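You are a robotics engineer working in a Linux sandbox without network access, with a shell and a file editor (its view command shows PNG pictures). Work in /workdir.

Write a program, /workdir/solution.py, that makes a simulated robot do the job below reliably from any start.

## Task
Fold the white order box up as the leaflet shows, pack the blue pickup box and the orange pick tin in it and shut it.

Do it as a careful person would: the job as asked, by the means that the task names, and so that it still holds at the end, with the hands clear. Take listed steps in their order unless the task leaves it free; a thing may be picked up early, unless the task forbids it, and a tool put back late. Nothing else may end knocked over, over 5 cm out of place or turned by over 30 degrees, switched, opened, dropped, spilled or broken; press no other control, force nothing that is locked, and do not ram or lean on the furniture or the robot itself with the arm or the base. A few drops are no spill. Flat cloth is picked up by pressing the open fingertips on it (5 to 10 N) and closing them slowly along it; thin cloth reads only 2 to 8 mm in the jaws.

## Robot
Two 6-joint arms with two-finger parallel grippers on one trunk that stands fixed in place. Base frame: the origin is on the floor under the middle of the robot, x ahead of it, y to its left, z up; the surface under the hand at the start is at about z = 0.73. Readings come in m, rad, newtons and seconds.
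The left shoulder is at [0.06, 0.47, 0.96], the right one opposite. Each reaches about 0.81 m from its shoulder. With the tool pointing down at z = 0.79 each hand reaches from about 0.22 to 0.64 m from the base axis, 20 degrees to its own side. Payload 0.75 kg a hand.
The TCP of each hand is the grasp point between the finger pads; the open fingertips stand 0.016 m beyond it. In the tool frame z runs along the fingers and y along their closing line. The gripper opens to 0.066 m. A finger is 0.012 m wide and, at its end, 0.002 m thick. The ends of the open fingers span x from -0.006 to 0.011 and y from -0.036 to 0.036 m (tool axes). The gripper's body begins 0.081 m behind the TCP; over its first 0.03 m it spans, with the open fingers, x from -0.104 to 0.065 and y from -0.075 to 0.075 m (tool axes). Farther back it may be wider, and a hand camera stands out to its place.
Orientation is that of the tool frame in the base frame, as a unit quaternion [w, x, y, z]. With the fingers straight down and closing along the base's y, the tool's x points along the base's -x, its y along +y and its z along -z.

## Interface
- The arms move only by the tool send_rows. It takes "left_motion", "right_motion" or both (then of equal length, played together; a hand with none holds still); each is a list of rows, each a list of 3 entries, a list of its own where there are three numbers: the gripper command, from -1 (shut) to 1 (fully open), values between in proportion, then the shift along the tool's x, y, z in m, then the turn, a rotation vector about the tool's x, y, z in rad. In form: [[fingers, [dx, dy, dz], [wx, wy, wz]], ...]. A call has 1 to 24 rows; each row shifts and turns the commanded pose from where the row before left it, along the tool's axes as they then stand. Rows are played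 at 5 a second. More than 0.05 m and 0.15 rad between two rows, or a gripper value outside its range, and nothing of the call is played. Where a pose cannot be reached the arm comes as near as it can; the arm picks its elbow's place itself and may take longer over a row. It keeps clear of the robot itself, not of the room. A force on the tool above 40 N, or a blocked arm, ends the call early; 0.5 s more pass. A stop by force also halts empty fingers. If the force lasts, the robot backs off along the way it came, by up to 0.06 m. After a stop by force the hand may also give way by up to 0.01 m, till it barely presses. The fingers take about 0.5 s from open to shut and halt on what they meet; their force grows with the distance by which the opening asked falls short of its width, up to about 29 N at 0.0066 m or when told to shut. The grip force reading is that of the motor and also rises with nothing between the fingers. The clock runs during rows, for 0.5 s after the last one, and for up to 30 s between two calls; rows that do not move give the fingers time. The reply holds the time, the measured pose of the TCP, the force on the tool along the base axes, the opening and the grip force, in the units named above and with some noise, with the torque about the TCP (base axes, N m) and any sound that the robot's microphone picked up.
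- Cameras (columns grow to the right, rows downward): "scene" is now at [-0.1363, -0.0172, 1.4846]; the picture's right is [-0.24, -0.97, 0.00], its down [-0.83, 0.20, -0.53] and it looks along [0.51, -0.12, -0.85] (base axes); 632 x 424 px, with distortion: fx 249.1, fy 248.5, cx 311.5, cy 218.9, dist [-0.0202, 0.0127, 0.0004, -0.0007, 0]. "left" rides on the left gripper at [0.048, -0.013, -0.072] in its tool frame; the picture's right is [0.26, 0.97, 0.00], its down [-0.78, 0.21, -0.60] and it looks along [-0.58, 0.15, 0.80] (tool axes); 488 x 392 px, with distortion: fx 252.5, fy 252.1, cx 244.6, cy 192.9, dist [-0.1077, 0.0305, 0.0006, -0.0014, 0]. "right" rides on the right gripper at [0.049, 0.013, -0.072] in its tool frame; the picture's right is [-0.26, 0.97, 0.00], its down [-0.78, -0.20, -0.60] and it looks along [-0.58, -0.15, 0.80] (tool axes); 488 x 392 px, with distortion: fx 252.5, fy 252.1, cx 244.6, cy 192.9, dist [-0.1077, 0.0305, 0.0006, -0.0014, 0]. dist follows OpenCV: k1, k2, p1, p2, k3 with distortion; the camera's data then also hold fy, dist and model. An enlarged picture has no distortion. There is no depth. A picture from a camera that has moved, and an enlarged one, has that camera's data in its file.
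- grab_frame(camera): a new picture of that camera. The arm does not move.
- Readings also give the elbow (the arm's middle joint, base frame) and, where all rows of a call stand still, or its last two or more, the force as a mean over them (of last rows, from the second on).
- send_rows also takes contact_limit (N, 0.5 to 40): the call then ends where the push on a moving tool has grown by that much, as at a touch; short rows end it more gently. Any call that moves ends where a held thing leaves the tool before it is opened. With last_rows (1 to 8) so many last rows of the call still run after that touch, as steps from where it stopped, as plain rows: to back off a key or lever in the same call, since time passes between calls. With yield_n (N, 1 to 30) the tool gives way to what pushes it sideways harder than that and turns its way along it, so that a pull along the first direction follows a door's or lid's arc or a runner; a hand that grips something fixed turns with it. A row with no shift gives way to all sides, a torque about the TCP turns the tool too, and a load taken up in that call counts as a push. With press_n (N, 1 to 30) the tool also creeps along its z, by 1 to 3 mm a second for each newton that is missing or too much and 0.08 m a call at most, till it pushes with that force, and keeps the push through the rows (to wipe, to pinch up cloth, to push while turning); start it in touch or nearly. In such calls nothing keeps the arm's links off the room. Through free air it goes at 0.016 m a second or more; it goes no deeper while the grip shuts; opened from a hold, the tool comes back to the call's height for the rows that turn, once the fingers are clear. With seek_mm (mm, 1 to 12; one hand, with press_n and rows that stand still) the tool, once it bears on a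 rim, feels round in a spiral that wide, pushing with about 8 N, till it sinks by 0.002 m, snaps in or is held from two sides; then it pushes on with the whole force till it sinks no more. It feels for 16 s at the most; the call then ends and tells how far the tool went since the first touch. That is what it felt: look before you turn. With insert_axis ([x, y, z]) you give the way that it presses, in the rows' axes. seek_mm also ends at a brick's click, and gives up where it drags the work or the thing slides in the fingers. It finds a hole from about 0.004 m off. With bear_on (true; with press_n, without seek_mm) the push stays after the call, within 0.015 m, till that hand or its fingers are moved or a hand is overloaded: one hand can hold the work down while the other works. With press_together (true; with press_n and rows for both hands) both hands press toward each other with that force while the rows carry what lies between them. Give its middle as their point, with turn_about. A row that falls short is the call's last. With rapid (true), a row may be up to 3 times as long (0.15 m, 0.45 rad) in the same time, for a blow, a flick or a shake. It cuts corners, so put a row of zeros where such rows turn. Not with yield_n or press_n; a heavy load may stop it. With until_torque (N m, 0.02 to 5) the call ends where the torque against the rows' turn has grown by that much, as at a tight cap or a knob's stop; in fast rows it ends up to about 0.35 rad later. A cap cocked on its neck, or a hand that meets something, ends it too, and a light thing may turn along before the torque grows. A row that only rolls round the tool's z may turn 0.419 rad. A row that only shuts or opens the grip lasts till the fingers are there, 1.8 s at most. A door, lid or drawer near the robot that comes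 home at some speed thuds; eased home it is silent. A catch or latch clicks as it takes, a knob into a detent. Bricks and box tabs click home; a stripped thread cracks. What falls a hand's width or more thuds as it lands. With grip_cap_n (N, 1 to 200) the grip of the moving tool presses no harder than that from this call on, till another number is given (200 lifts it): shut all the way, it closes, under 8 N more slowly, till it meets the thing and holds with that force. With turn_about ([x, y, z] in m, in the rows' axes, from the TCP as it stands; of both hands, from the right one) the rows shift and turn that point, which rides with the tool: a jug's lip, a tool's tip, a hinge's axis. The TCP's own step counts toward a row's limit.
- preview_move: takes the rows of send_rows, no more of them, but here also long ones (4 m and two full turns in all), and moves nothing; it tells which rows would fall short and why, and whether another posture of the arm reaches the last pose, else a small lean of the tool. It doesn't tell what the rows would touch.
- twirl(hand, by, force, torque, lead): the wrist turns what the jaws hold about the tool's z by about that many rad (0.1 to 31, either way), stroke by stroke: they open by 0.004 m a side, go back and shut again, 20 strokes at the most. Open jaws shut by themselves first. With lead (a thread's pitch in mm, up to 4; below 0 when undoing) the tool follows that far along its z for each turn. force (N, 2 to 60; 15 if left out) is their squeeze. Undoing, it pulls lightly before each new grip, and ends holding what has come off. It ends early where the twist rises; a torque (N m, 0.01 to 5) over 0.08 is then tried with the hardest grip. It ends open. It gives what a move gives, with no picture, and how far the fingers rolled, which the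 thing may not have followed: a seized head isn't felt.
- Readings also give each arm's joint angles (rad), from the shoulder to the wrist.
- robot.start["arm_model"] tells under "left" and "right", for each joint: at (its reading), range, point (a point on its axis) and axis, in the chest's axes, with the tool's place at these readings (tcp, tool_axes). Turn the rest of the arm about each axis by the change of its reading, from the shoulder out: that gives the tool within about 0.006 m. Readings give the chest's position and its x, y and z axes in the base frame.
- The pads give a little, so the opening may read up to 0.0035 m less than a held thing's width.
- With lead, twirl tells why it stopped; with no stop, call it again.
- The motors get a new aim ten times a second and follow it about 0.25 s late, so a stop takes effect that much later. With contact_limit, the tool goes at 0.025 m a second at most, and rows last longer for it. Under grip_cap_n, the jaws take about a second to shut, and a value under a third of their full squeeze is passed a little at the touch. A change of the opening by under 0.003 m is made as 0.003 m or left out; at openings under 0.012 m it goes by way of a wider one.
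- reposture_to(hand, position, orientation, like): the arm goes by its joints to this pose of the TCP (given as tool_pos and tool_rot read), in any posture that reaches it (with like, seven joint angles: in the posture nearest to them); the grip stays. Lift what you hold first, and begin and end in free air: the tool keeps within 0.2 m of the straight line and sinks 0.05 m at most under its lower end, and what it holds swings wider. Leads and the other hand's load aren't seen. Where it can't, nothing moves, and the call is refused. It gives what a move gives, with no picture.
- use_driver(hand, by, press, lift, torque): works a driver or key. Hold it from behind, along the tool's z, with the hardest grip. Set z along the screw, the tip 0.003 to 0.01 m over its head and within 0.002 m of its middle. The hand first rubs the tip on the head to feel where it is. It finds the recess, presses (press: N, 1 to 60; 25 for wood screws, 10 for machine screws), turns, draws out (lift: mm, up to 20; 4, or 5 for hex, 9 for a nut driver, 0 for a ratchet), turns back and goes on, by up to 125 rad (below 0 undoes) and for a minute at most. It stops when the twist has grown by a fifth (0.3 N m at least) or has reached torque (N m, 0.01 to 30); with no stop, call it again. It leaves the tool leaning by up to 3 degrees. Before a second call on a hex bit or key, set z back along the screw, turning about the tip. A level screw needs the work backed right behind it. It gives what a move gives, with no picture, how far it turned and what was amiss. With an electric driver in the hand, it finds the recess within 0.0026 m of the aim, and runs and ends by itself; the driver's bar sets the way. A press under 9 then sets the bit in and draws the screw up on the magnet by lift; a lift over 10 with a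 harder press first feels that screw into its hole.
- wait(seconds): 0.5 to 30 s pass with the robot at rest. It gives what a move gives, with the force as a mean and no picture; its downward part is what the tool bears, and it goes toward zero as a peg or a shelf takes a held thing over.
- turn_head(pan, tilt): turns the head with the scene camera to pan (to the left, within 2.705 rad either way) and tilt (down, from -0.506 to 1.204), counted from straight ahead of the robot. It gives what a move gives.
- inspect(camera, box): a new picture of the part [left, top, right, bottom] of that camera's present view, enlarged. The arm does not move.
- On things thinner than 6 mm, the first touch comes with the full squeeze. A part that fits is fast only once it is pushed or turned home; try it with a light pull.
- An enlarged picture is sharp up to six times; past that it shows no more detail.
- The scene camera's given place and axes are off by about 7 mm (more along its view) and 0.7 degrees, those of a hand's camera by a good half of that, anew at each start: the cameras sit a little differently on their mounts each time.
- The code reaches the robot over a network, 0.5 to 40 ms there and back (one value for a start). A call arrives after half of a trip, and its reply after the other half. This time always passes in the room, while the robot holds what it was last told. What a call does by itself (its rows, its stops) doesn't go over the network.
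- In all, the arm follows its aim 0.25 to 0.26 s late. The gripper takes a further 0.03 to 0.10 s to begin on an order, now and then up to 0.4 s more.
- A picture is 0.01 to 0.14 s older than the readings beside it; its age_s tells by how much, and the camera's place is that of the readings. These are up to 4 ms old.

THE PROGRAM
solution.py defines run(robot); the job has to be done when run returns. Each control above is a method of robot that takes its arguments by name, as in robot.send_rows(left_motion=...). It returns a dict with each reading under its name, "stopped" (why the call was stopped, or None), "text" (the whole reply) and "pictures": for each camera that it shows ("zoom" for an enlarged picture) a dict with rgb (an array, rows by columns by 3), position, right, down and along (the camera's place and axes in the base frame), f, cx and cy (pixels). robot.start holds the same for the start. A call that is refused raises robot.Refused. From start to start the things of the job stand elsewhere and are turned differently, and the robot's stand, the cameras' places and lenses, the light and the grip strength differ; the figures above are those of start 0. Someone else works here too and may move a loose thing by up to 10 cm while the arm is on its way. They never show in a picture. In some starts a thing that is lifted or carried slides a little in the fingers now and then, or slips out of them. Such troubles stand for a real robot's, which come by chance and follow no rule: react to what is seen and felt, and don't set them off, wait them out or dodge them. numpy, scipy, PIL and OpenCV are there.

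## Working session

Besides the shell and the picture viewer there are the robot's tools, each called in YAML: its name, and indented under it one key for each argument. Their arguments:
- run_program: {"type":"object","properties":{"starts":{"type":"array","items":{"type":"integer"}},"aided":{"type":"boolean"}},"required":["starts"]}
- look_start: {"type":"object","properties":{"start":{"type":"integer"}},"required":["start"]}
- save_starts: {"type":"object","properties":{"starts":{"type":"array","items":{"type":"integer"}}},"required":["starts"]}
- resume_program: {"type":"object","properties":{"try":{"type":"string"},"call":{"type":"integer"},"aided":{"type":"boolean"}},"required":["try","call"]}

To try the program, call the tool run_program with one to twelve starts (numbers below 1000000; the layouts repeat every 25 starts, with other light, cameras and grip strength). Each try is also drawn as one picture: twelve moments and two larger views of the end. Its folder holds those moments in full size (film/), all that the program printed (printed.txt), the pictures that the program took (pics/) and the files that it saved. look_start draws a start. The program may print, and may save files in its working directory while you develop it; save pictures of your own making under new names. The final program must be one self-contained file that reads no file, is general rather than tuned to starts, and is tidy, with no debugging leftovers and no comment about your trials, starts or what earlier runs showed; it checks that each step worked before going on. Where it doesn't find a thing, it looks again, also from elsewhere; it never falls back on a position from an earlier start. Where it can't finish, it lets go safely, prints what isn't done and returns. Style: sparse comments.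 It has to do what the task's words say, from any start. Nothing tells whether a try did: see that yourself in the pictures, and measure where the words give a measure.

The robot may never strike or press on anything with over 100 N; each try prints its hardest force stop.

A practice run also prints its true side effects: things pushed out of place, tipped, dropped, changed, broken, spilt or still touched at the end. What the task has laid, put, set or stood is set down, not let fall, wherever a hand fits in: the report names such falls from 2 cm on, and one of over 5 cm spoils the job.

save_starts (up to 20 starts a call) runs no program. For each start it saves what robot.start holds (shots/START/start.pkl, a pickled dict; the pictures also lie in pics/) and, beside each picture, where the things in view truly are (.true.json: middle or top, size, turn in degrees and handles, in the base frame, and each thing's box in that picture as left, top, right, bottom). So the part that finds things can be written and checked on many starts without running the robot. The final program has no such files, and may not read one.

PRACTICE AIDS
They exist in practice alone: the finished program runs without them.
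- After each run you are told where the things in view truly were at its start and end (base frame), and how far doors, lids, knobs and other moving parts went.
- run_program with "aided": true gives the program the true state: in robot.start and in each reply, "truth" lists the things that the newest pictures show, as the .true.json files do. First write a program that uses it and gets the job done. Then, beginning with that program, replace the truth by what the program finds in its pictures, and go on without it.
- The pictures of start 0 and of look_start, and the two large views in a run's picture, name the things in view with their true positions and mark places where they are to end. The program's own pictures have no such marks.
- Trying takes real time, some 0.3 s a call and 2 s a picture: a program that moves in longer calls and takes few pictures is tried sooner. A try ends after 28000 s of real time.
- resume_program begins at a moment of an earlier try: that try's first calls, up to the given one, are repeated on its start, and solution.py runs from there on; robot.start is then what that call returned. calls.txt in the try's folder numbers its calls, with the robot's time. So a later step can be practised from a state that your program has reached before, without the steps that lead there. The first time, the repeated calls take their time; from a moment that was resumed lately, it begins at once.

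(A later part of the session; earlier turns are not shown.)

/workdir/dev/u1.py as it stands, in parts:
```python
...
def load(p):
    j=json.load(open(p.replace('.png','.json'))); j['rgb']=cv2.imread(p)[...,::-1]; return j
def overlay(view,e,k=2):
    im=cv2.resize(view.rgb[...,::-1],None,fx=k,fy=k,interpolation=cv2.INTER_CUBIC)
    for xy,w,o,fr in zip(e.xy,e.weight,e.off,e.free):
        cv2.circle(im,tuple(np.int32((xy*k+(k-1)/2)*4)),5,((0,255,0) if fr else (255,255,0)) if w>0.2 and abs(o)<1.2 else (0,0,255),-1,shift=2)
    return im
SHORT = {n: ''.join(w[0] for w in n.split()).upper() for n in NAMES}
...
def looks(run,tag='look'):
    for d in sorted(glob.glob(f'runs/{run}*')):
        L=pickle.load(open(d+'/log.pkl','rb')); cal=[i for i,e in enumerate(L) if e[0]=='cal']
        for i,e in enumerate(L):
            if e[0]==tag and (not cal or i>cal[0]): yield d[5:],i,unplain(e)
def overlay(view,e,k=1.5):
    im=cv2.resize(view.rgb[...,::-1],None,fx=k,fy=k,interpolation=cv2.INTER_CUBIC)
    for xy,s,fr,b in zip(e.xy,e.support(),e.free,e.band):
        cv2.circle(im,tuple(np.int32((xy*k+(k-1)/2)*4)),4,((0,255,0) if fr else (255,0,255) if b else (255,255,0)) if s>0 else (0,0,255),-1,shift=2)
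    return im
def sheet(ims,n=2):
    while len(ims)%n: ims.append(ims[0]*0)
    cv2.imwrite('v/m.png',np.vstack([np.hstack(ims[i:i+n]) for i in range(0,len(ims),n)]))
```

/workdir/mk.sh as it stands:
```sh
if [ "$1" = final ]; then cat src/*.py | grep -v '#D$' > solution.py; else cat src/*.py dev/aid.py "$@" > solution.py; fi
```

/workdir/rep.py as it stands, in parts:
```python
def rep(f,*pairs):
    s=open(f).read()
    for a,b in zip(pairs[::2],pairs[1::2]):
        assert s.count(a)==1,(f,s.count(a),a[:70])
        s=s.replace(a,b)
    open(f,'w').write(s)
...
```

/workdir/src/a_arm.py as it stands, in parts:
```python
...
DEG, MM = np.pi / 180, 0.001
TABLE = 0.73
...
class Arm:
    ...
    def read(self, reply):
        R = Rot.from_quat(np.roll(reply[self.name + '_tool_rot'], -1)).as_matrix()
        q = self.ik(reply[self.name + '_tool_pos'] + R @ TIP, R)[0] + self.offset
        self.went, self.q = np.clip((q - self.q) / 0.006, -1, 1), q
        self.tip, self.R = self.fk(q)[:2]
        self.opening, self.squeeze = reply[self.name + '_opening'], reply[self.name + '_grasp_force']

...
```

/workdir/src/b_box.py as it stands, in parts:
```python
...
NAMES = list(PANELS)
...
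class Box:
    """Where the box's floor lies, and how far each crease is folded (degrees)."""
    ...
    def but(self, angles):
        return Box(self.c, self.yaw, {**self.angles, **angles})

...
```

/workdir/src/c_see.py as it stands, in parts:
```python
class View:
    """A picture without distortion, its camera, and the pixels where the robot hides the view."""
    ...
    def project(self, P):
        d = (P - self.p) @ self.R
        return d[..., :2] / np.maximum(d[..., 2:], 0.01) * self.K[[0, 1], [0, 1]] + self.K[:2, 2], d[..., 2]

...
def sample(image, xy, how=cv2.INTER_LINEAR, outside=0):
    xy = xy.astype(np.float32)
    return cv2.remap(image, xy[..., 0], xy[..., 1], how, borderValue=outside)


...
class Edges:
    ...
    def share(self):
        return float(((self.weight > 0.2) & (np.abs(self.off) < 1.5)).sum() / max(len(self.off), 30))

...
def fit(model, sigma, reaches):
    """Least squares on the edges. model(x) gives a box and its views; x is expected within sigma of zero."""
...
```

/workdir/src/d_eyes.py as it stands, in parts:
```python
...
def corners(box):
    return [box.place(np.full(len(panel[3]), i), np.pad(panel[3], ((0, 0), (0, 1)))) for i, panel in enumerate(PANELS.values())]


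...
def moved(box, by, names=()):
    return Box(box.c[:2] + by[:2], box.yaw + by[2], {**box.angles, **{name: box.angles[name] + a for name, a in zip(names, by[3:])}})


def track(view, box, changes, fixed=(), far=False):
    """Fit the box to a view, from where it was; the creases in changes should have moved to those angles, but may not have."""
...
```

```bash
cd /workdir && cat dev/aid.py mock.py rep.py; cat v/tr.py; cat dev/u1.py
```

```text
import pickle, time, traceback
np.set_printoptions(precision=3, suppress=True, linewidth=200)
USE_TRUTH = True
class Truth:
    def __init__(s, start):
        s.T = {}; s.fresh = set(); s.yaw = 0; s.c = None; s.add(start)
    def add(s, r):
        if 'truth' not in r: return
        T = {t['name'].replace('white order box ', ''): t for t in r['truth']}
        s.T.update(T); s.fresh = set(T)
        pts = [(T[k][f], uv) for k, f, uv in (('inside', 'top', (0, 0)), ('white order box', 'centre', (0, -1.7)), ('left side', 'pivot', (-91.5, -1.7)),
               ('right side', 'pivot', (91.5, -1.7)), ('front wall', 'pivot', (0, -98.3)), ('back wall', 'pivot', (0, 94.9))) if k in T]
        if not pts: return
        P, Q = np.array([p[:2] for p, _ in pts]), np.array([q for _, q in pts]) / 1000
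        s.z = np.mean([p[2] for p, _ in pts]) + 0.0015
        yaws = [T[k]['yaw'] * DEG for k in ('inside', 'white order box') if k in T]
        a = yaws[0] if yaws else s.yaw
        if np.ptp(Q, axis=0).max() > 0.09:
            p, q = P - P.mean(0), Q - Q.mean(0)
            b = np.arctan2((q[:, 0] * p[:, 1] - q[:, 1] * p[:, 0]).sum(), (p * q).sum())
            a = b if not yaws or abs(a - b) < 0.6 * DEG else a
        s.yaw, s.c = a, np.r_[(P - Q @ rotv(Z * a)[:2, :2].T).mean(0), TABLE]
    def box(s):
        return Box(s.c, s.yaw, {k: v['now'] for k, v in s.T.items() if 'now' in v})
class Spy:
    def __init__(s, robot, T): s.robot, s.T, s.start, s.Refused, s.calls, s.time = robot, T, robot.start, robot.Refused, 0, 0
    def __getattr__(s, k):
        def f(**kw):
            r = getattr(s.robot, k)(**kw); s.T.add(r); s.calls += 1; s.time = r.get('time_s', s.time)
            for l in r.get('text', '').splitlines():
                if 'heard' in l: print('  ', l[:80])
            return r
        return f
SHORT = {n: ''.join(w[0] for w in n.split()).upper() for n in NAMES}
Plain = Job
class Job(Plain):
    def __init__(s, robot):
        s.T = Truth(robot.start); s.log = []; s.mock = type(robot).__name__ == 'Mock'; s.line = ''
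        super().__init__(Spy(robot, s.T))
    def keep(s, tag, data): s.log.append((tag, data, s.T.box() if s.T.c is not None else None, set(s.T.fresh), dict(s.T.T)))
    def say(s, tag, *things):
        names = [t for t in things if isinstance(t, str) and t in PANELS]
        if names and s.T.c is not None: s.robot.grab_frame(camera='scene')
        t = [(f"{SHORT[t]}{s.T.T[t]['now']:.0f}" if t in s.T.fresh else '?') if isinstance(t, str) and t in PANELS else t for t in things]
        print(f' {tag}', *t, 'w%.0f/%.0f' % (s.left.opening * 1000, s.right.opening * 1000), end=';')
    def trace(s, e): print('  at', [f'{x.name}:{x.lineno}' for x in traceback.extract_tb(e.__traceback__)][1:-1])
    def state(s):
        return dict(box=vars(s.box), fix=s.fix, arms=[(a.offset, a.trim) for a in s.arms])
    def save(s):
        def plain(x):
            if isinstance(x, View): return dict(kind='view', K=x.K, p=x.p, R=x.R, rgb=x.rgb, hidden=x.hidden)
            if isinstance(x, Box): return dict(kind='box', c=x.c, yaw=x.yaw, angles=x.angles)
            if isinstance(x, Arm): return x.name
            return type(x)(map(plain, x)) if isinstance(x, (list, tuple)) else x
        pickle.dump(plain(s.log), open('log.pkl', 'wb'))
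    def find_blank(s):
        if s.mock: return s.T.box()
        b = super().find_blank(); s.show('found', b, ()); return b
    def calibrate(s, box):
        if s.mock: return box
        b = super().calibrate(box); s.show('calibrated', b, ())
        if s.T.c is not None: t = s.T.box(); s.gauge = rotv(Z * (b.yaw - t.yaw)), t.c, b.c, b.yaw - t.yaw
        return b
    def true(s):
        t = s.T.box(); R, a, b, turn = getattr(s, 'gauge', (np.eye(3), 0, 0, 0))
        return Box(b + R @ (t.c - a), t.yaw + turn, t.angles)
    def show(s, tag, b, names):
        text = f"\n[{s.robot.calls}] {tag}{b.c[0]*1000:.0f} {b.c[1]*1000:.0f} {b.yaw/DEG:.0f} " + ' '.join(f'{SHORT[n]}{b.angles[n]:.0f}' for n in names)
        if s.T.c is not None:
            t = s.true(); e = np.r_[(b.c - t.c)[:2] * 1000, (b.yaw - t.yaw) / DEG]
            if np.abs(e * [1, 1, 2]).max() > 3: text += ' ERR %.0f %.0f %.1f' % tuple(e)
            text += ''.join(f' !{SHORT[n]}{t.angles[n]:.0f}{b.angles[n]-t.angles[n]:+.0f}' for n in NAMES if n in s.T.fresh and abs(b.angles[n] - t.angles[n]) > (3.5 if n in names else 9))
        print(text, end=';')
    def look(s, changes=None):
        changes = changes or {}
        if s.mock: s.box = s.box.but(changes); return s.box
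        was = s.box
        try: super().look(changes)
        except Failed:
            print(' LOST', end='')
            if not (USE_TRUTH and s.T.c is not None): raise
        finally: s.keep('look', (s.view, was, changes, s.state()['arms'], s.robot.calls))
        s.show('', s.box, changes)
        if USE_TRUTH and s.fixed and s.T.c is not None:
            t = s.true(); s.box = Box(t.c, t.yaw, {**s.box.angles, **{n: t.angles[n] for n in s.T.fresh if n in PANELS}})
        return s.box
    def find(s, name):
        if not s.mock:
            view = s.zoom(np.array([s.T.T[n]['centre'] for n in GOODS]), 0.1); s.keep('goods', (view, name))
        t = s.T.T[name]; R, a, b, turn = getattr(s, 'gauge', (np.eye(3), 0, 0, 0))
        return b + R @ (np.array(t['centre']) - a), t['yaw'] * DEG + turn
import sys,pickle,json,runpy,copy,numpy as np,types,traceback
lib=types.SimpleNamespace(**runpy.run_path('src/a_arm.py'))
SEEN=set()
def where(): return [f'{f.name}:{f.lineno}' for f in traceback.extract_stack() if 'solution' in f.filename and f.name not in('move','go','against','run','travel','play','f','attempt','until','work')]
DENSE=np.array([[x,y,z] for xs,y0,zs in (((-22,0,22),75,(-97,-124)),((48,65),22,(-86,-108)),((-50,-77,-104),30,(-121,-156)),((-35,0,35),35,(-150,-183,-216,-250)),((-15,15),20,(-40,)),((0,),2,(0,))) for x in xs for y in np.linspace(-y0,y0,2+y0//20) for z in zs])/1000
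class Mock:
    class Refused(Exception): pass
    def __init__(s,n):
        s.start=pickle.load(open(f'shots/{n}/start.pkl','rb')); T={}
        for c in ['scene','left','right']:
            for x in json.load(open(f'shots/{n}/pics/000_{c}.true.json'))['things']: T[x['name']]=x
        s.start['truth']=list(T.values()); s.r=copy.deepcopy(s.start); s.A={h:lib.Arm(h,s.start) for h in('left','right')}; s.n=0
        for a in s.A.values(): a.c=(a.command.p,a.R)
    def send_rows(s,**kw):
        s.n+=1
        for i in range(max(len(v) for k,v in kw.items() if 'motion' in k)):
            for h,a in s.A.items():
                if h+'_motion' not in kw: continue
                p,R=a.c; g,d,w=kw[h+'_motion'][i]
                if np.linalg.norm(d)>0.05 or np.linalg.norm(w)>0.15: print('\nTOOFAR',h,s.n,np.round(d,3),np.round(w,3))
                p=p+R@d; R=R@lib.rotv(w); s.r[h+'_opening']=(g+1)*0.033
                P=lib.Pose(p+R@lib.TIP,R); q,re=a.ik(P.p,P.R)
                if (a.room([P])<-0.15 and (re>0.6 or q[1]>1.2 or q[4]<0.15 or re<0.59)) and (h,s.n) not in SEEN:
                    SEEN.add((h,s.n)); hull=P.p+lib.HULL@P.R.T
                    print('\nUNREACH',h,s.n,where(),p.round(3),'reach %.3f plate %.3f'%(re,np.maximum(hull[:,0]-0.205,hull[:,2]-0.84).min()),q.round(1))
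                a.c=(p,R); s.r[h+'_tool_pos']=list(p); s.r[h+'_tool_rot']=list(np.roll(lib.Rot.from_matrix(R).as_quat(),1))
            A,B=[a.c[0]+(DENSE+[0,0,0.016])@a.c[1].T for a in s.A.values()]
            gap=np.linalg.norm(A[:,None]-B[None],axis=2).min()
            if gap<0.03 and ('g',s.n) not in SEEN: SEEN.add(('g',s.n)); print('\nUNR HANDS',s.n,where(),round(gap,3))
        return dict(s.r, text="heard: click")
    def preview_move(s,**kw): return {"text":"ok"}
    def __getattr__(s,k):
        def f(**kw):
            r=copy.copy(s.r); r['pictures']=dict(r['pictures'],zoom=r['pictures']['scene']); return r
        return f
run=runpy.run_path('solution.py')['run']
for n in eval(sys.argv[1]) if not sys.argv[1].isdigit() else [int(sys.argv[1])]:
    print('\nUNR == start',n); SEEN.clear(); run(Mock(n))
def rep(f,*pairs):
    s=open(f).read()
    for a,b in zip(pairs[::2],pairs[1::2]):
        assert s.count(a)==1,(f,s.count(a),a[:70])
        s=s.replace(a,b)
    open(f,'w').write(s)
def between(f,a,b,new):
    s=open(f).read(); assert s.count(a)==1,(s.count(a),a); i=s.index(a); j=s.index(b,i+1) if b else len(s)
    open(f,'w').write(s[:i]+new+s[j:])
exec(open('dev/u1.py').read())
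ims=[]; show=sys.argv[2].split(',') if len(sys.argv)>2 else []; first={}; only=len(sys.argv)>3
for d,i,(_,(view,was,names,*_),truth,fresh,T) in looks(sys.argv[1]):
    key=f'{d[9:]}:{i}'
    if only and key not in show: continue
    t0=time.time(); b,e=track(view,was,names); err=np.r_[(b.c-truth.c)[:2]*1000,(b.yaw-truth.yaw)/DEG]; f=first.setdefault(d,err*(not only))
    bad=' '.join(f'{SHORT[n]}{truth.angles[n]:.0f}{b.angles[n]-truth.angles[n]:+.0f}' for n in NAMES if n in fresh and abs(b.angles[n]-truth.angles[n])>(2.5 if n in names else 5))
    if bad or np.abs(err-f).max()>2.2 or e.share()<0.7 or key in show: print(key,f'{time.time()-t0:.1f}s sh{e.share():.2f}',(err-f).round(1),bad)
    if key in show: ims.append(overlay(view,e,1.3))
if ims: sheet(ims)
import sys,pickle,json,glob,time
for f in sorted(glob.glob('src/[a-d]*.py')): exec(open(f).read())
np.set_printoptions(precision=2, suppress=True, linewidth=200)
def load(p):
    j=json.load(open(p.replace('.png','.json'))); j['rgb']=cv2.imread(p)[...,::-1]; return j
def overlay(view,e,k=2):
    im=cv2.resize(view.rgb[...,::-1],None,fx=k,fy=k,interpolation=cv2.INTER_CUBIC)
    for xy,w,o,fr in zip(e.xy,e.weight,e.off,e.free):
        cv2.circle(im,tuple(np.int32((xy*k+(k-1)/2)*4)),5,((0,255,0) if fr else (255,255,0)) if w>0.2 and abs(o)<1.2 else (0,0,255),-1,shift=2)
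    return im
SHORT = {n: ''.join(w[0] for w in n.split()).upper() for n in NAMES}
def unplain(x):
    if isinstance(x,dict) and x.get('kind')=='view':
        v=View(dict(f=x['K'][0,0],fy=x['K'][1,1],cx=x['K'][0,2],cy=x['K'][1,2],position=x['p'],right=x['R'][:,0],down=x['R'][:,1],along=x['R'][:,2],rgb=x['rgb'])); v.hidden=x['hidden']; return v
    if isinstance(x,dict) and x.get('kind')=='box': return Box(x['c'],x['yaw'],x['angles'])
    return type(x)(map(unplain,x)) if isinstance(x,(list,tuple)) else x
def looks(run,tag='look'):
    for d in sorted(glob.glob(f'runs/{run}*')):
        L=pickle.load(open(d+'/log.pkl','rb')); cal=[i for i,e in enumerate(L) if e[0]=='cal']
        for i,e in enumerate(L):
            if e[0]==tag and (not cal or i>cal[0]): yield d[5:],i,unplain(e)
def overlay(view,e,k=1.5):
    im=cv2.resize(view.rgb[...,::-1],None,fx=k,fy=k,interpolation=cv2.INTER_CUBIC)
    for xy,s,fr,b in zip(e.xy,e.support(),e.free,e.band):
        cv2.circle(im,tuple(np.int32((xy*k+(k-1)/2)*4)),4,((0,255,0) if fr else (255,0,255) if b else (255,255,0)) if s>0 else (0,0,255),-1,shift=2)
    return im
def sheet(ims,n=2):
    while len(ims)%n: ims.append(ims[0]*0)
    cv2.imwrite('v/m.png',np.vstack([np.hstack(ims[i:i+n]) for i in range(0,len(ims),n)]))
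```

```bash
cd /workdir && python - <<'E'
from rep import *
rep('mock.py',"s.r[h+'_opening']=(g+1)*0.033","s.r[h+'_opening']=max((g+1)*0.033,0.003)")
E
sh mk.sh && python mock.py 10 | cut -c1-200 | grep -E "UNRE|TOO|Err|FAIL|line|Not done|UNR"; rm -f log.pkl; ls runs | tail -5
```

```text
UNR == start 10
UNR HANDS 108 ['raise_lid:973'] 0.025
UNR HANDS 109 ['raise_lid:975'] 0.029
UNR HANDS 125 ['roll_wings:1013', 'both:996'] 0.028
UNR HANDS 126 ['roll_wings:1013', 'both:996'] 0.029
UNR HANDS 127 ['roll_wings:1013', 'both:996'] 0.028
UNR HANDS 168 ['shut:1081'] 0.025
073_start10
073_start15
073_start26
073_start29
073_start37
```

run_program:
  starts: [10,26,15,29]
  aided: true

```text
start 10: the program ran to its end; ended at 313 s after 258 calls; force stops 0; side effects: none; picture: runs/074_start10/film.png
truly, at the start (base frame, m): white order box middle [0.447, 0.113, 0.731], turned 2.0 degrees; blue pickup box middle [0.499, -0.257, 0.749], turned -179.0 degrees; white order box inside top [0.447, 0.115, 0.733], turned 2.0 degrees; orange pick tin middle [0.501, -0.17, 0.747], turned 173.0 degrees; white order box left side middle [0.33, 0.109, 0.731], turned to 0.0 degrees (shut 90.0, open 0.0); white order box inner wall middle [0.453, -0.065, 0.731], turned to 0.0 degrees (shut 90.0, open 0.0); order board middle [0.5, -0.215, 0.734], turned 178.0 degrees; white order box wall top middle [0.452, -0.037, 0.731], turned to -0.0 degrees (shut 90.0, open 0.0); white order box left front ear middle [0.335, -0.013, 0.731], turned to -0.0 degrees (shut 90.0, open 0.0); white order box left back ear middle [0.326, 0.23, 0.731], turned to 0.0 degrees (shut 90.0, open 0.0); white order box front wall middle [0.451, -0.009, 0.731], turned to -0.0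 degrees (shut 90.0, open 0.0); white order box back wall middle [0.443, 0.235, 0.731], turned to -0.0 degrees (shut 90.0, open 0.0); white order box right front ear middle [0.568, -0.005, 0.731], turned to -0.0 degrees (shut 90.0, open 0.0); white order box left lid wing middle [0.332, 0.351, 0.731], turned to 0.0 degrees (shut 90.0, open 0.0); white order box right side middle [0.564, 0.117, 0.731], turned to 0.0 degrees (shut 90.0, open 0.0); white order box lid middle [0.438, 0.351, 0.731], turned to 0.0 degrees (shut 90.0, open 0.0)
truly, at the end (base frame, m): white order box middle [0.405, 0.111, 0.732], turned -2.0 degrees; blue pickup box middle [0.499, -0.257, 0.749], turned -179.0 degrees; white order box inside top [0.405, 0.113, 0.733], turned -2.0 degrees; orange pick tin middle [0.501, -0.17, 0.747], turned 173.0 degrees; white order box left back ear middle [0.335, 0.208, 0.765], turned to 87.9 degrees (shut 90.0, open 0.0); white order box left side middle [0.305, 0.115, 0.755], turned to 69.5 degrees (shut 90.0, open 0.0); white order box wall top middle [0.398, -0.039, 0.732], turned to 0.2 degrees (shut 90.0, open 0.0); white order box inner wall middle [0.397, -0.067, 0.732], turned to 0.0 degrees (shut 90.0, open 0.0); white order box front wall middle [0.4, -0.011, 0.732], turned to -0.0 degrees (shut 90.0, open 0.0); white order box right front ear middle [0.474, 0.015, 0.765], turned to 90.5 degrees (shut 90.0, open 0.0); white order box left front ear middle [0.328, 0.02, 0.765], turned to 87.5 degrees (shut 90.0, open 0.0); white order box back wall middle [0.41, 0.233, 0.732], turned to -0.0 degrees (shut 90.0, open 0.0); white order box right back ear middle [0.483, 0.2, 0.765], turned to 91.6 degrees (shut 90.0, open 0.0); white order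 box right side middle [0.505, 0.107, 0.755], turned to 69.5 degrees (shut 90.0, open 0.0); white order box left lid wing middle [0.309, 0.357, 0.732], turned to 1.3 degrees (shut 90.0, open 0.0); order board middle [0.5, -0.215, 0.734], turned 178.0 degrees
truly, parts that move: white order box left side turns from 90 (shut) to 0 (open) degrees: 0 at the start, 0 to 136 on the way, 69.5 at the end; white order box inner wall turns from 90 (shut) to 0 (open) degrees: 0 at the start, 0 to 0.1 on the way, 0 at the end; white order box wall top turns from 90 (shut) to 0 (open) degrees: -0 at the start, -0.1 to 0.2 on the way, 0.2 at the end; white order box left front ear turns from 90 (shut) to 0 (open) degrees: -0 at the start, -2.3 to 162.1 on the way, 87.5 at the end; white order box left back ear turns from 90 (shut) to 0 (open) degrees: 0 at the start, -2.3 to 166.2 on the way, 87.9 at the end; white order box front wall turns from 90 (shut) to 0 (open) degrees: -0 at the start, -0 to 3.6 on the way, -0 at the end; white order box back wall turns from 90 (shut) to 0 (open) degrees: -0 at the start, -0 to 10.3 on the way, -0 at the end; white order box right front ear turns from 90 (shut) to 0 (open) degrees: -0 at the start, -1.9 to 172 on the way, 90.5 at the end

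[3] found453 118 2  ERR 6 3 -0.2;
[12] 440 120 9  ERR 4 2 0.0; cal 0.6 w66/66;
[68] calibrated434 117 9 ; engaged 50 [48, 3] w0/51; pried RS33 w0/51;
[88] 434 118 9 RS13; engaged 46 [48, 2] w52/0; pried LS32 w51/0;
[108] 435 118 9 LS9; swept RS135 w35/0;
[138] 430 121 12 RS66; engaged 47 [47, 3] w0/37; swept LS136 w0/37;
[168] 436 121 14 LS69;
[177] 407 108 4 ;
[186] 403 107 1 ;
[195] 400 107 -0 ; round RBE171 w14/0; round LBE166 w16/0;
[216] 401 109 -0 RBE90 LBE87;
[217] 401 109 -0 RBE90 LBE87;
[226] 398 110 -1 ; round RFE172 w0/15; round LFE162 w0/16;
[247] 398 109 -1 RFE93 LFE89;
[248] 398 109 -1 RFE92 LFE89;Not done: a side wall was not gripped
  at ['work:1166', 'tip_tray:862']

start 26: the program ran to its end; ended at 222 s after 178 calls; force stops 0; side effects: none; picture: runs/074_start26/film.png
truly, at the start (base frame, m): white order box middle [0.33, 0.038, 0.731], turned 33.0 degrees; blue pickup box middle [0.468, -0.269, 0.749], turned 49.0 degrees; white order box inside top [0.329, 0.039, 0.733], turned 33.0 degrees; orange pick tin middle [0.53, -0.33, 0.747], turned 41.0 degrees; order board middle [0.498, -0.299, 0.734], turned 46.0 degrees; white order box left side middle [0.232, -0.025, 0.731], turned to 0.0 degrees (shut 90.0, open 0.0); white order box left front ear middle [0.298, -0.128, 0.731], turned to 0.0 degrees (shut 90.0, open 0.0); white order box inner wall middle [0.426, -0.112, 0.731], turned to -0.0 degrees (shut 90.0, open 0.0); white order box back wall middle [0.264, 0.14, 0.731], turned to -0.0 degrees (shut 90.0, open 0.0); white order box front wall middle [0.396, -0.064, 0.731], turned to -0.0 degrees (shut 90.0, open 0.0); white order box left back ear middle [0.166, 0.077, 0.731], turned to 0.0 degrees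 (shut 90.0, open 0.0); white order box wall top middle [0.411, -0.088, 0.731], turned to -0.0 degrees (shut 90.0, open 0.0); white order box right side middle [0.428, 0.101, 0.731], turned to -0.0 degrees (shut 90.0, open 0.0); white order box right back ear middle [0.362, 0.203, 0.731], turned to 0.0 degrees (shut 90.0, open 0.0); white order box right front ear middle [0.494, -0.002, 0.731], turned to -0.0 degrees (shut 90.0, open 0.0); white order box lid middle [0.201, 0.238, 0.731], turned to 0.0 degrees (shut 90.0, open 0.0)
truly, at the end (base frame, m): white order box middle [0.436, 0.115, 0.732], turned 14.0 degrees; blue pickup box middle [0.468, -0.269, 0.749], turned 49.0 degrees; white order box inside top [0.435, 0.117, 0.733], turned 14.0 degrees; orange pick tin middle [0.53, -0.33, 0.747], turned 41.0 degrees; white order box lid flap middle [0.349, 0.455, 0.732], turned to 0.0 degrees (shut 90.0, open 0.0); white order box lid middle [0.377, 0.346, 0.731], turned to 0.0 degrees (shut 90.0, open 0.0); white order box left lid wing middle [0.273, 0.323, 0.732], turned to 0.1 degrees (shut 90.0, open 0.0); white order box right lid wing middle [0.479, 0.376, 0.732], turned to 1.4 degrees (shut 90.0, open 0.0); order board middle [0.498, -0.299, 0.734], turned 46.0 degrees; white order box left front ear middle [0.353, -0.032, 0.735], turned to -0.1 degrees (shut 90.0, open 0.0); white order box back wall middle [0.406, 0.233, 0.731], turned to -0.0 degrees (shut 90.0, open 0.0); white order box left back ear middle [0.293, 0.204, 0.735], turned to -0.0 degrees (shut 90.0, open 0.0); white order box inner wall middle [0.48, -0.057, 0.733], turned to 0.0 degrees (shut 90.0, open 0.0); white order box right back ear middle [0.518, 0.261, 0.737], turned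 to 0.4 degrees (shut 90.0, open 0.0)
truly, parts that move: white order box left side turns from 90 (shut) to 0 (open) degrees: 0 at the start, 0 to 12.4 on the way, 8.8 at the end; white order box left front ear turns from 90 (shut) to 0 (open) degrees: 0 at the start, -0.1 to 0 on the way, -0.1 at the end; white order box inner wall turns from 90 (shut) to 0 (open) degrees: -0 at the start, -0 to 0.1 on the way, 0 at the end; white order box back wall turns from 90 (shut) to 0 (open) degrees: -0 at the start, -0 to 12.7 on the way, -0 at the end; white order box front wall turns from 90 (shut) to 0 (open) degrees: -0 at the start, -0 to 2.3 on the way, 0.9 at the end; white order box left back ear turns from 90 (shut) to 0 (open) degrees: 0 at the start, 0 to 0.1 on the way, -0 at the end; white order box wall top turns from 90 (shut) to 0 (open) degrees: -0 at the start, -0.1 to -0 on the way, -0 at the end; white order box right side turns from 90 (shut) to 0 (open) degrees: -0 at the start, -0 to 39.3 on the way, 11.2 at the end

[5] found332 40 33  ERR 3 1 0.3;
[16] 452 109 24  ERR 5 -2 0.4;
[25] 446 116 16  ERR 6 -2 0.0;
[34] 441 116 14  ERR 7 -2 0.2; cal 0.1 w66/66;
[90] calibrated436 121 14 ; engaged 51 [49, -4] w0/51; pried RS33 w0/51;
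[112] 440 120 14 RS0; engaged 52 [50, -2] w0/51; pried RS39 w0/50;
[132] 440 122 13 RS1; engaged 51 [48, -4] w0/51; pried RS38 w0/50;
[152] 439 122 14 RS1; engaged 51 [48, -4] w0/51; pried RS39 w0/50;
[174] 439 121 15 RS1;Not done: not folded: right side
  at ['work:1159']

start 15: the program ran to its end; ended at 245 s after 196 calls; force stops 0; side effects: none; picture: runs/074_start15/film.png
truly, at the start (base frame, m): white order box middle [0.453, 0.127, 0.731], turned -6.0 degrees; blue pickup box middle [0.388, -0.248, 0.749], turned 149.0 degrees; white order box inside top [0.453, 0.129, 0.733], turned -6.0 degrees; orange pick tin middle [0.437, -0.176, 0.747], turned 141.0 degrees; white order box left side middle [0.337, 0.139, 0.731], turned to 0.0 degrees (shut 90.0, open 0.0); white order box left front ear middle [0.325, 0.017, 0.731], turned to -0.0 degrees (shut 90.0, open 0.0); white order box left back ear middle [0.349, 0.259, 0.731], turned to 0.0 degrees (shut 90.0, open 0.0); white order box front wall middle [0.441, 0.006, 0.731], turned to -0.0 degrees (shut 90.0, open 0.0); white order box back wall middle [0.465, 0.249, 0.731], turned to -0.0 degrees (shut 90.0, open 0.0); white order box wall top middle [0.438, -0.022, 0.731], turned to -0.0 degrees (shut 90.0, open 0.0); order board middle [0.412, -0.213, 0.734], turned 146.0 degrees; white order box inner wall middle [0.436, -0.05, 0.731], turned to 0.0 degrees (shut 90.0, open 0.0); white order box right side middle [0.569, 0.116, 0.731], turned to 0.0 degrees (shut 90.0, open 0.0); white order box left lid wing middle [0.37, 0.378, 0.731], turned to 0.0 degrees (shut 90.0, open 0.0); white order box lid middle [0.476, 0.365, 0.731], turned to 0.0 degrees (shut 90.0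, open 0.0); white order box right front ear middle [0.557, -0.006, 0.731], turned to -0.0 degrees (shut 90.0, open 0.0)
truly, at the end (base frame, m): white order box middle [0.435, 0.121, 0.732], turned 11.0 degrees; blue pickup box middle [0.389, -0.248, 0.749], turned 149.0 degrees; white order box inside top [0.435, 0.122, 0.733], turned 11.0 degrees; orange pick tin middle [0.437, -0.176, 0.747], turned 141.0 degrees; white order box lid flap middle [0.366, 0.464, 0.732], turned to 0.0 degrees (shut 90.0, open 0.0); order board middle [0.412, -0.213, 0.734], turned 146.0 degrees; white order box left lid wing middle [0.283, 0.336, 0.732], turned to 1.4 degrees (shut 90.0, open 0.0); white order box lid middle [0.388, 0.354, 0.731], turned to 0.0 degrees (shut 90.0, open 0.0); white order box right lid wing middle [0.492, 0.378, 0.732], turned to 1.3 degrees (shut 90.0, open 0.0); white order box left back ear middle [0.297, 0.217, 0.735], turned to 0.2 degrees (shut 90.0, open 0.0); white order box left front ear middle [0.345, -0.022, 0.735], turned to 0.1 degrees (shut 90.0, open 0.0); white order box back wall middle [0.411, 0.24, 0.731], turned to -0.0 degrees (shut 90.0, open 0.0); white order box inner wall middle [0.47, -0.054, 0.734], turned to 0.7 degrees (shut 90.0, open 0.0); white order box wall top middle [0.465, -0.027, 0.732], turned to 1.0 degrees (shut 90.0, open 0.0); white order box right back ear middle [0.525, 0.262, 0.737], turned to 0.2 degrees (shut 90.0, open 0.0)
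truly, parts that move: white order box left side turns from 90 (shut) to 0 (open) degrees: 0 at the start, 0 to 27.7 on the way, 7.3 at the end; white order box left front ear turns from 90 (shut) to 0 (open) degrees: -0 at the start, -0 to 0.1 on the way, 0.1 at the end; white order box left back ear turns from 90 (shut) to 0 (open) degrees: 0 at the start, 0 to 0.2 on the way, 0.2 at the end; white order box front wall turns from 90 (shut) to 0 (open) degrees: -0 at the start, -0 to 2.7 on the way, 0.9 at the end; white order box back wall turns from 90 (shut) to 0 (open) degrees: -0 at the start, -0 to 10 on the way, -0 at the end; white order box wall top turns from 90 (shut) to 0 (open) degrees: -0 at the start, -0.4 to 1 on the way, 1 at the end; white order box inner wall turns from 90 (shut) to 0 (open) degrees: 0 at the start, -0.1 to 0.7 on the way, 0.7 at the end; white order box right side turns from 90 (shut) to 0 (open) degrees: 0 at the start, 0 to 32.5 on the way, 12.8 at the end

[3] found457 124 -6  ERR 4 -5 0.3;
[12] 432 119 6  ERR 5 -5 -0.4;
[21] 434 122 11  ERR 6 -4 -0.3; cal 0.4 w66/66;
[75] calibrated425 126 11  ERR -3 -1 -0.3;
[84] 431 123 11 ; engaged 51 [49, -1] w0/51; pried RS32 w0/51;
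[104] 432 123 12 RS5; engaged 49 [47, -2] w50/0; pried LS24 w50/0;
[126] 431 123 12 LS1; engaged 48 [44, -2] w49/0; pried LS28 w49/0;
[148] 431 122 11 LS3; engaged 47 [44, -2] w49/0; pried LS26 w49/0;
[170] 431 121 11 LS4; engaged 47 [44, -2] w50/0; pried LS27 w49/0;
[192] 431 121 11 LS4;Not done: not folded: left side
  at ['work:1159']

start 29: the program ran to its end; ended at 355 s after 294 calls; force stops 0; side effects: none; picture: runs/074_start29/film.png
truly, at the start (base frame, m): white order box middle [0.418, 0.097, 0.731], turned 10.0 degrees; blue pickup box middle [0.538, -0.286, 0.749], turned -108.0 degrees; white order box inside top [0.418, 0.098, 0.733], turned 10.0 degrees; orange pick tin middle [0.457, -0.255, 0.747], turned -116.0 degrees; order board middle [0.499, -0.271, 0.734], turned -111.0 degrees; white order box back wall middle [0.397, 0.217, 0.731], turned to -0.0 degrees (shut 90.0, open 0.0); white order box left side middle [0.303, 0.076, 0.731], turned to 0.0 degrees (shut 90.0, open 0.0); white order box left back ear middle [0.282, 0.196, 0.731], turned to 0.0 degrees (shut 90.0, open 0.0); white order box right side middle [0.533, 0.117, 0.731], turned to 0.0 degrees (shut 90.0, open 0.0); white order box front wall middle [0.439, -0.023, 0.731], turned to -0.0 degrees (shut 90.0, open 0.0); white order box right back ear middle [0.511, 0.236, 0.731], turned to 0.0 degrees (shut 90.0, open 0.0); white order box left front ear middle [0.324, -0.044, 0.731], turned to -0.0 degrees (shut 90.0, open 0.0); white order box wall top middle [0.444, -0.051, 0.731], turned to -0.0 degrees (shut 90.0, open 0.0); white order box lid middle [0.376, 0.331, 0.731], turned to 0.0 degrees (shut 90.0, open 0.0); white order box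 right front ear middle [0.554, -0.004, 0.731], turned to -0.0 degrees (shut 90.0, open 0.0); white order box inner wall middle [0.449, -0.079, 0.731], turned to 0.0 degrees (shut 90.0, open 0.0)
truly, at the end (base frame, m): white order box middle [0.404, 0.119, 0.732], turned 1.0 degrees; blue pickup box middle [0.538, -0.286, 0.749], turned -108.0 degrees; white order box inside top [0.404, 0.12, 0.733], turned 1.0 degrees; orange pick tin middle [0.457, -0.255, 0.747], turned -116.0 degrees; white order box lid flap middle [0.397, 0.469, 0.732], turned to 0.0 degrees (shut 90.0, open 0.0); white order box left lid wing middle [0.293, 0.358, 0.732], turned to 0.8 degrees (shut 90.0, open 0.0); white order box lid middle [0.399, 0.357, 0.731], turned to 0.0 degrees (shut 90.0, open 0.0); order board middle [0.499, -0.271, 0.734], turned -111.0 degrees; white order box inner wall middle [0.407, -0.059, 0.732], turned to 0.0 degrees (shut 90.0, open 0.0); white order box left front ear middle [0.304, -0.006, 0.754], turned to -0.1 degrees (shut 90.0, open 0.0); white order box right lid wing middle [0.506, 0.362, 0.732], turned to 1.3 degrees (shut 90.0, open 0.0); white order box left back ear middle [0.326, 0.207, 0.766], turned to 96.3 degrees (shut 90.0, open 0.0); white order box wall top middle [0.406, -0.032, 0.732], turned to -0.0 degrees (shut 90.0, open 0.0); white order box back wall middle [0.401, 0.24, 0.732], turned to -0.0 degrees (shut 90.0, open 0.0); white order box front wall middle [0.406, -0.003, 0.732], turned to 0.0 degrees (shut 90.0, open 0.0)
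truly, parts that move: white order box back wall turns from 90 (shut) to 0 (open) degrees: -0 at the start, -0 to 10.5 on the way, -0 at the end; white order box left side turns from 90 (shut) to 0 (open) degrees: 0 at the start, 0 to 134.1 on the way, 65.9 at the end; white order box left back ear turns from 90 (shut) to 0 (open) degrees: 0 at the start, -0.1 to 169.2 on the way, 96.3 at the end; white order box right side turns from 90 (shut) to 0 (open) degrees: 0 at the start, 0 to 33.9 on the way, 13.1 at the end; white order box front wall turns from 90 (shut) to 0 (open) degrees: -0 at the start, -0 to 1.8 on the way, 0 at the end; white order box right back ear turns from 90 (shut) to 0 (open) degrees: 0 at the start, 0 to 0.4 on the way, 0.4 at the end; white order box left front ear turns from 90 (shut) to 0 (open) degrees: -0 at the start, -0.1 to 0.3 on the way, -0.1 at the end; white order box wall top turns from 90 (shut) to 0 (open) degrees: -0 at the start, -0.1 to -0 on the way, -0 at the end

[3] found421 81 10  ERR 3 -18 -0.5;
[12] 434 113 12  ERR 2 -18 -0.6; cal 0.5 w66/66;
[66] calibrated430 122 12  ERR -1 -9 -0.9; engaged 50 [48, 2] w0/51; pried RS34 w0/51;
[86] 432 121 12 RS73; engaged 0 [36, 12] w52/0; pried LS28 w50/0;
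[106] 423 127 15 LS6;
[115] 434 120 13 ; swept RS13 w37/0;
[143] 433 120 13 RS69; engaged 48 [48, 2] w0/38; swept LS134 w0/36;
[173] 442 122 17 LS66;
[184] 402 106 4 ;
[193] 400 104 1 ;
[202] 398 105 -0 ; round RBE0 w16/0; round LBE169 w14/0;
[223] 398 107 -0 RBE-7 LBE88 !RBE0-7;
[224] 398 107 -0 RBE0 LBE88; round RBE0 w16/0; round LBE166 w16/0;
[245] 400 109 0 RBE0 LBE91;
[246] 400 109 0 RBE0 LBE91; round RBE0 w15/0; round LBE167 w15/0;
[267] 401 110 0 RBE0 LBE94;
[268] 401 110 0 RBE0 LBE94; round RBE0 w15/0; round LBE166 w16/0;
[289] 403 112 0 RBE0 LBE95;
[290] 402 112 0 RBE0 LBE95;Not done: not folded: right back ear, left back ear
  at ['work:1164']
```

```bash
cd /workdir && cat > v/tr.py <<'E'
exec(open('dev/u1.py').read())
ims=[]; show=sys.argv[2].split(',') if len(sys.argv)>2 else []; first={}; only=len(sys.argv)>3
ROLLED=('front wall','wall top','inner wall','left side','right side','left front ear','right front ear')
for d,i,(_,(view,was,names,*rest),truth,fresh,T) in looks(sys.argv[1]):
    key=f'{d[9:]}:{i}'
    if only and key not in show: continue
    if not isinstance(names,dict): names={n:was.angles[n] for n in names}
    fixed=ROLLED if was.angles['inner wall']==98 else ()
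    t0=time.time(); b,e=track(view,was,names,fixed); err=np.r_[(b.c-truth.c)[:2]*1000,(b.yaw-truth.yaw)/DEG]; f=first.setdefault(d,err*(not only))
    bad=' '.join(f'{SHORT[n]}{truth.angles[n]:.0f}{b.angles[n]-truth.angles[n]:+.0f}' for n in NAMES if n in fresh and abs(b.angles[n]-truth.angles[n])>(2.5 if n in names else 5))
    if bad or np.abs(err-f).max()>2.2 or e.share()<0.7 or key in show: print(key,f'{time.time()-t0:.1f}s sh{e.share():.2f}',(err-f).round(1),bad,'|',' '.join(f'{SHORT[n]}{b.angles[n]:.0f}' for n in names))
    if key in show: ims.append(overlay(view,e,1.3))
if ims: sheet(ims)
E
python - <<'E'
exec(open('dev/u1.py').read())
for d,i,e in looks('074'): print(d,i,e[1][2],e[1][4], end=' | ')
E
python v/tr.py 074 26:4,15:5,29:3,10:10 only
```

```text
074_start10 2 {'right side': 8} 88 | 074_start10 3 {'left side': 8} 108 | 074_start10 4 {'right side': 70} 138 | 074_start10 5 {'left side': 70} 168 | 074_start10 6 {} 177 | 074_start10 7 {} 186 | 074_start10 8 {} 195 | 074_start10 9 {'right back ear': 88, 'left back ear': 88} 216 | 074_start10 10 {'right back ear': 88, 'left back ear': 88} 217 | 074_start10 11 {} 226 | 074_start10 12 {'right front ear': 88, 'left front ear': 88} 247 | 074_start10 13 {'right front ear': 88, 'left front ear': 88} 248 | 074_start15 3 {} 84 | 074_start15 4 {'right side': 8} 104 | 074_start15 5 {'left side': 8} 126 | 074_start15 6 {'left side': 8} 148 | 074_start15 7 {'left side': 8} 170 | 074_start15 8 {'left side': 8} 192 | 074_start26 4 {'right side': 8} 112 | 074_start26 5 {'right side': 8} 132 | 074_start26 6 {'right side': 8} 152 | 074_start26 7 {'right side': 8} 174 | 074_start29 2 {'right side': 8} 86 | 074_start29 3 {'left side': 8} 106 | 074_start29 4 {} 115 | 074_start29 5 {'right side': 70} 143 | 074_start29 6 {'left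 side': 70} 173 | 074_start29 7 {} 184 | 074_start29 8 {} 193 | 074_start29 9 {} 202 | 074_start29 10 {'right back ear': 88, 'left back ear': 88} 223 | 074_start29 11 {'right back ear': 88, 'left back ear': 88} 224 | 074_start29 12 {'right back ear': 88, 'left back ear': 88} 245 | 074_start29 13 {'right back ear': 88, 'left back ear': 88} 246 | 074_start29 14 {'right back ear': 88, 'left back ear': 88} 267 | 074_start29 15 {'right back ear': 88, 'left back ear': 88} 268 | 074_start29 16 {'right back ear': 88, 'left back ear': 88} 289 | 074_start29 17 {'right back ear': 88, 'left back ear': 88} 290 | 10:10 0.5s sh0.79 [-0.7 -0.6  0.2]  | RBE90 LBE87
15:5 0.3s sh1.00 [-3.  -1.2 -0.4]  | LS1
26:4 0.4s sh0.99 [2.3 3.6 0.7] BW-0-5 | RS0
29:3 0.4s sh0.83 [-0.4 -8.1 -0.8]  | LS6
```

View /workdir/v/m.png

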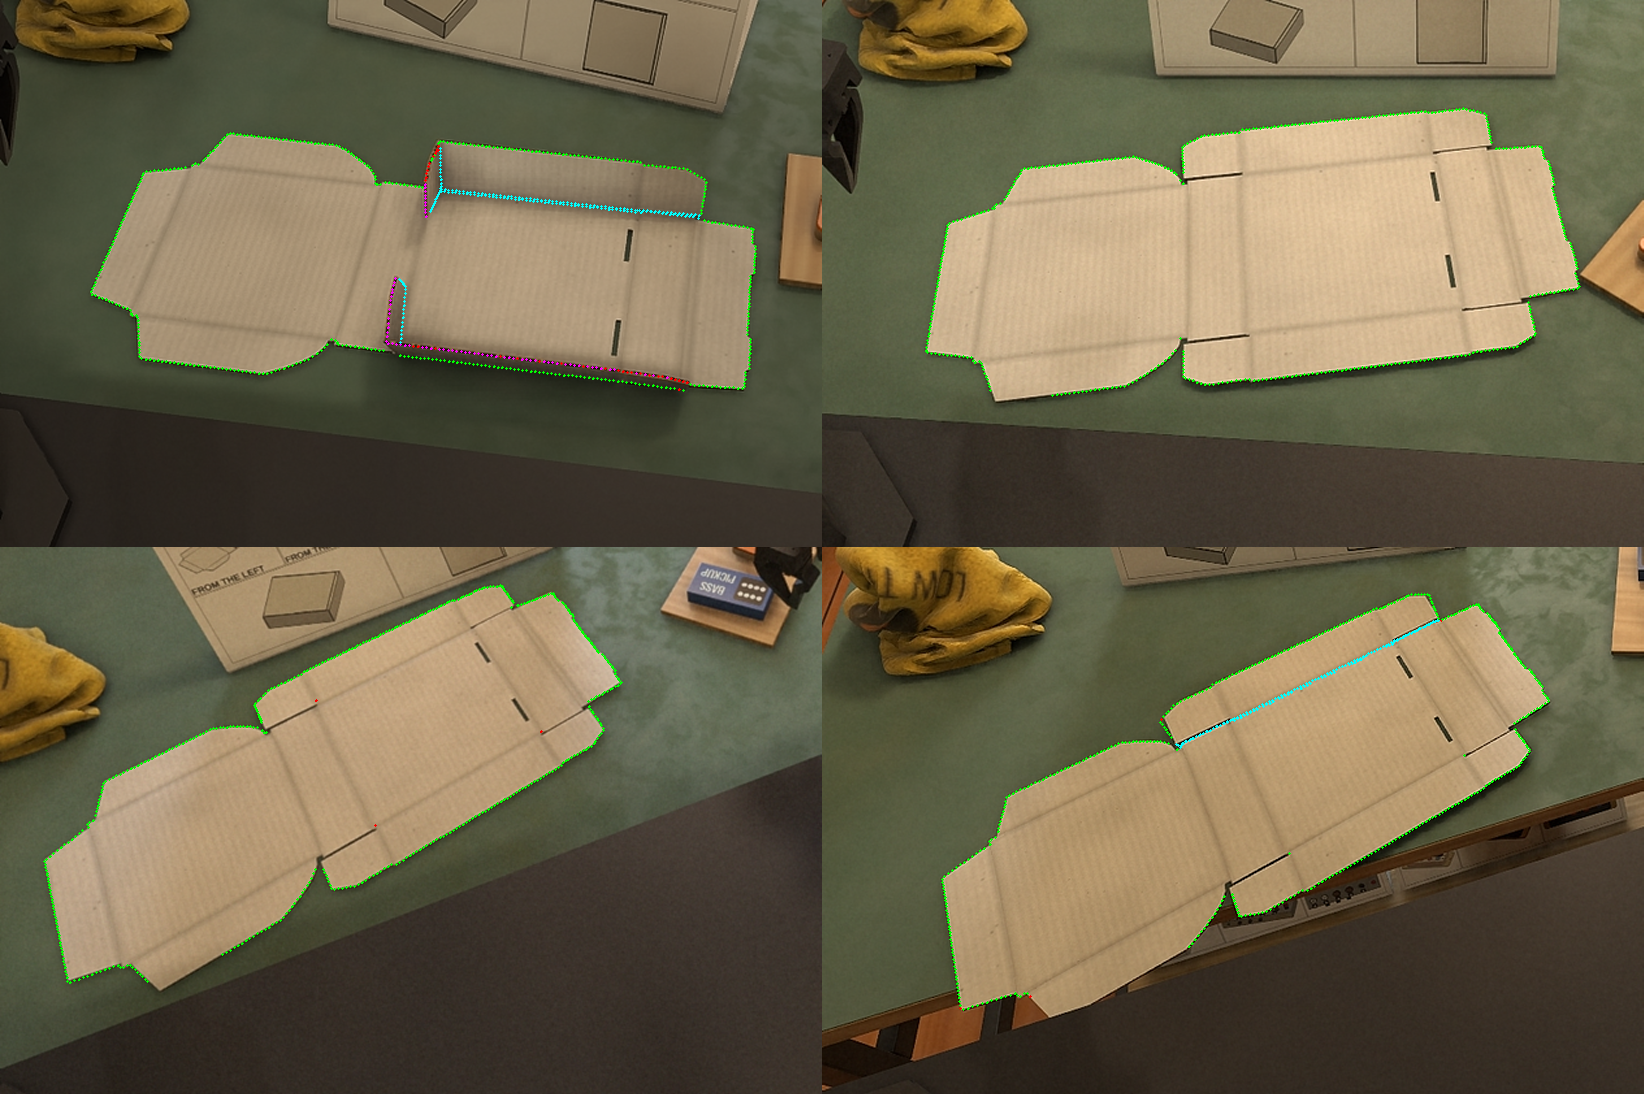

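```bash
cd /workdir && cat > v/sh1.py <<'E'
exec(open('dev/u1.py').read())
for run in ('073','074'):
  for d,i,(_,(view,was,names,*rest),truth,fresh,T) in looks(run):
    if 'right side' not in names: continue
    if not isinstance(names,dict): names={n:was.angles[n] for n in names}
    ang={n:(truth.angles[n] if n in fresh else was.angles[n]) for n in NAMES}
    if 'right side' not in fresh: ang['right side']=names['right side']
    b=was.but(ang)
    for r in ((10,7,4),(4,3)):
        x,(e,)=fit(lambda x:(moved(b,x,['right side']),[view]),np.array([.01,.01,.05,3]),r); b=moved(b,x,['right side'])
    m=lambda n: np.median(view.log[...,1][e.label==NAMES.index(n)])
    print(d,i,'RS %.0f'%b.angles['right side'],'%.2f %.2f %.2f'%(m('right side')-m('floor'),m('right side')-m('lid'),m('right back ear')-m('lid')))
E
python v/sh1.py
cat > v/tab.py <<'E'
exec(open('dev/u1.py').read())
ims=[]
for n in range(25):
    s=pickle.load(open(f'shots/{n}/start.pkl','rb')); v=View(s['pictures']['scene'])
    G=np.stack(np.meshgrid(np.arange(0.8,0.1,-0.003),np.arange(0.6,-0.45,-0.003),TABLE,indexing='ij'),-1)[:,:,0]
    im=sample(v.rgb,v.project(G)[0])[...,::-1].copy()
    for b,c in ((Box((0.435,0.12),12*DEG),(0,0,255)),(Box((0.33,0.01),-90*DEG,{'left side':90,'right side':90,'front wall':90,'wall top':90,'inner wall':90,'back wall':90,'left front ear':90,'right front ear':90,'left back ear':90,'right back ear':90}),(255,255,0))):
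        for P in corners(b): cv2.polylines(im,[np.int32(np.c_[(0.6-P[:,1])/0.003,(0.8-P[:,0])/0.003])],True,c,1)
    cv2.putText(im,str(n),(5,20),0,0.7,(255,255,255),2); ims.append(im)
sheet(ims,5)
E
python v/tab.py
```

```text
073_start10 4 RS 8 0.03 0.07 0.07
073_start10 6 RS 70 -0.15 -0.11 -0.09
073_start15 4 RS 8 0.01 0.05 0.04
073_start15 6 RS 68 -0.28 -0.25 -0.26
073_start26 5 RS 9 0.03 0.07 0.06
073_start26 7 RS 68 -0.15 -0.11 -0.12
073_start29 3 RS 9 0.02 0.08 0.04
073_start29 5 RS 67 -0.29 -0.24 -0.30
073_start37 4 RS 8 0.01 -0.04 -0.05
073_start37 6 RS 68 -0.27 -0.28 -0.28
074_start10 2 RS 12 0.03 0.07 0.07
074_start10 4 RS 68 -0.16 -0.12 -0.09
074_start15 4 RS 6 0.01 0.05 0.04
074_start26 4 RS 2 0.03 0.07 0.06
074_start26 5 RS 1 0.03 0.07 0.06
074_start26 6 RS 2 0.04 0.07 0.06
074_start26 7 RS 2 0.04 0.07 0.06
074_start29 2 RS 11 0.02 0.08 0.04
074_start29 5 RS 70 0.02 0.08 0.04
```

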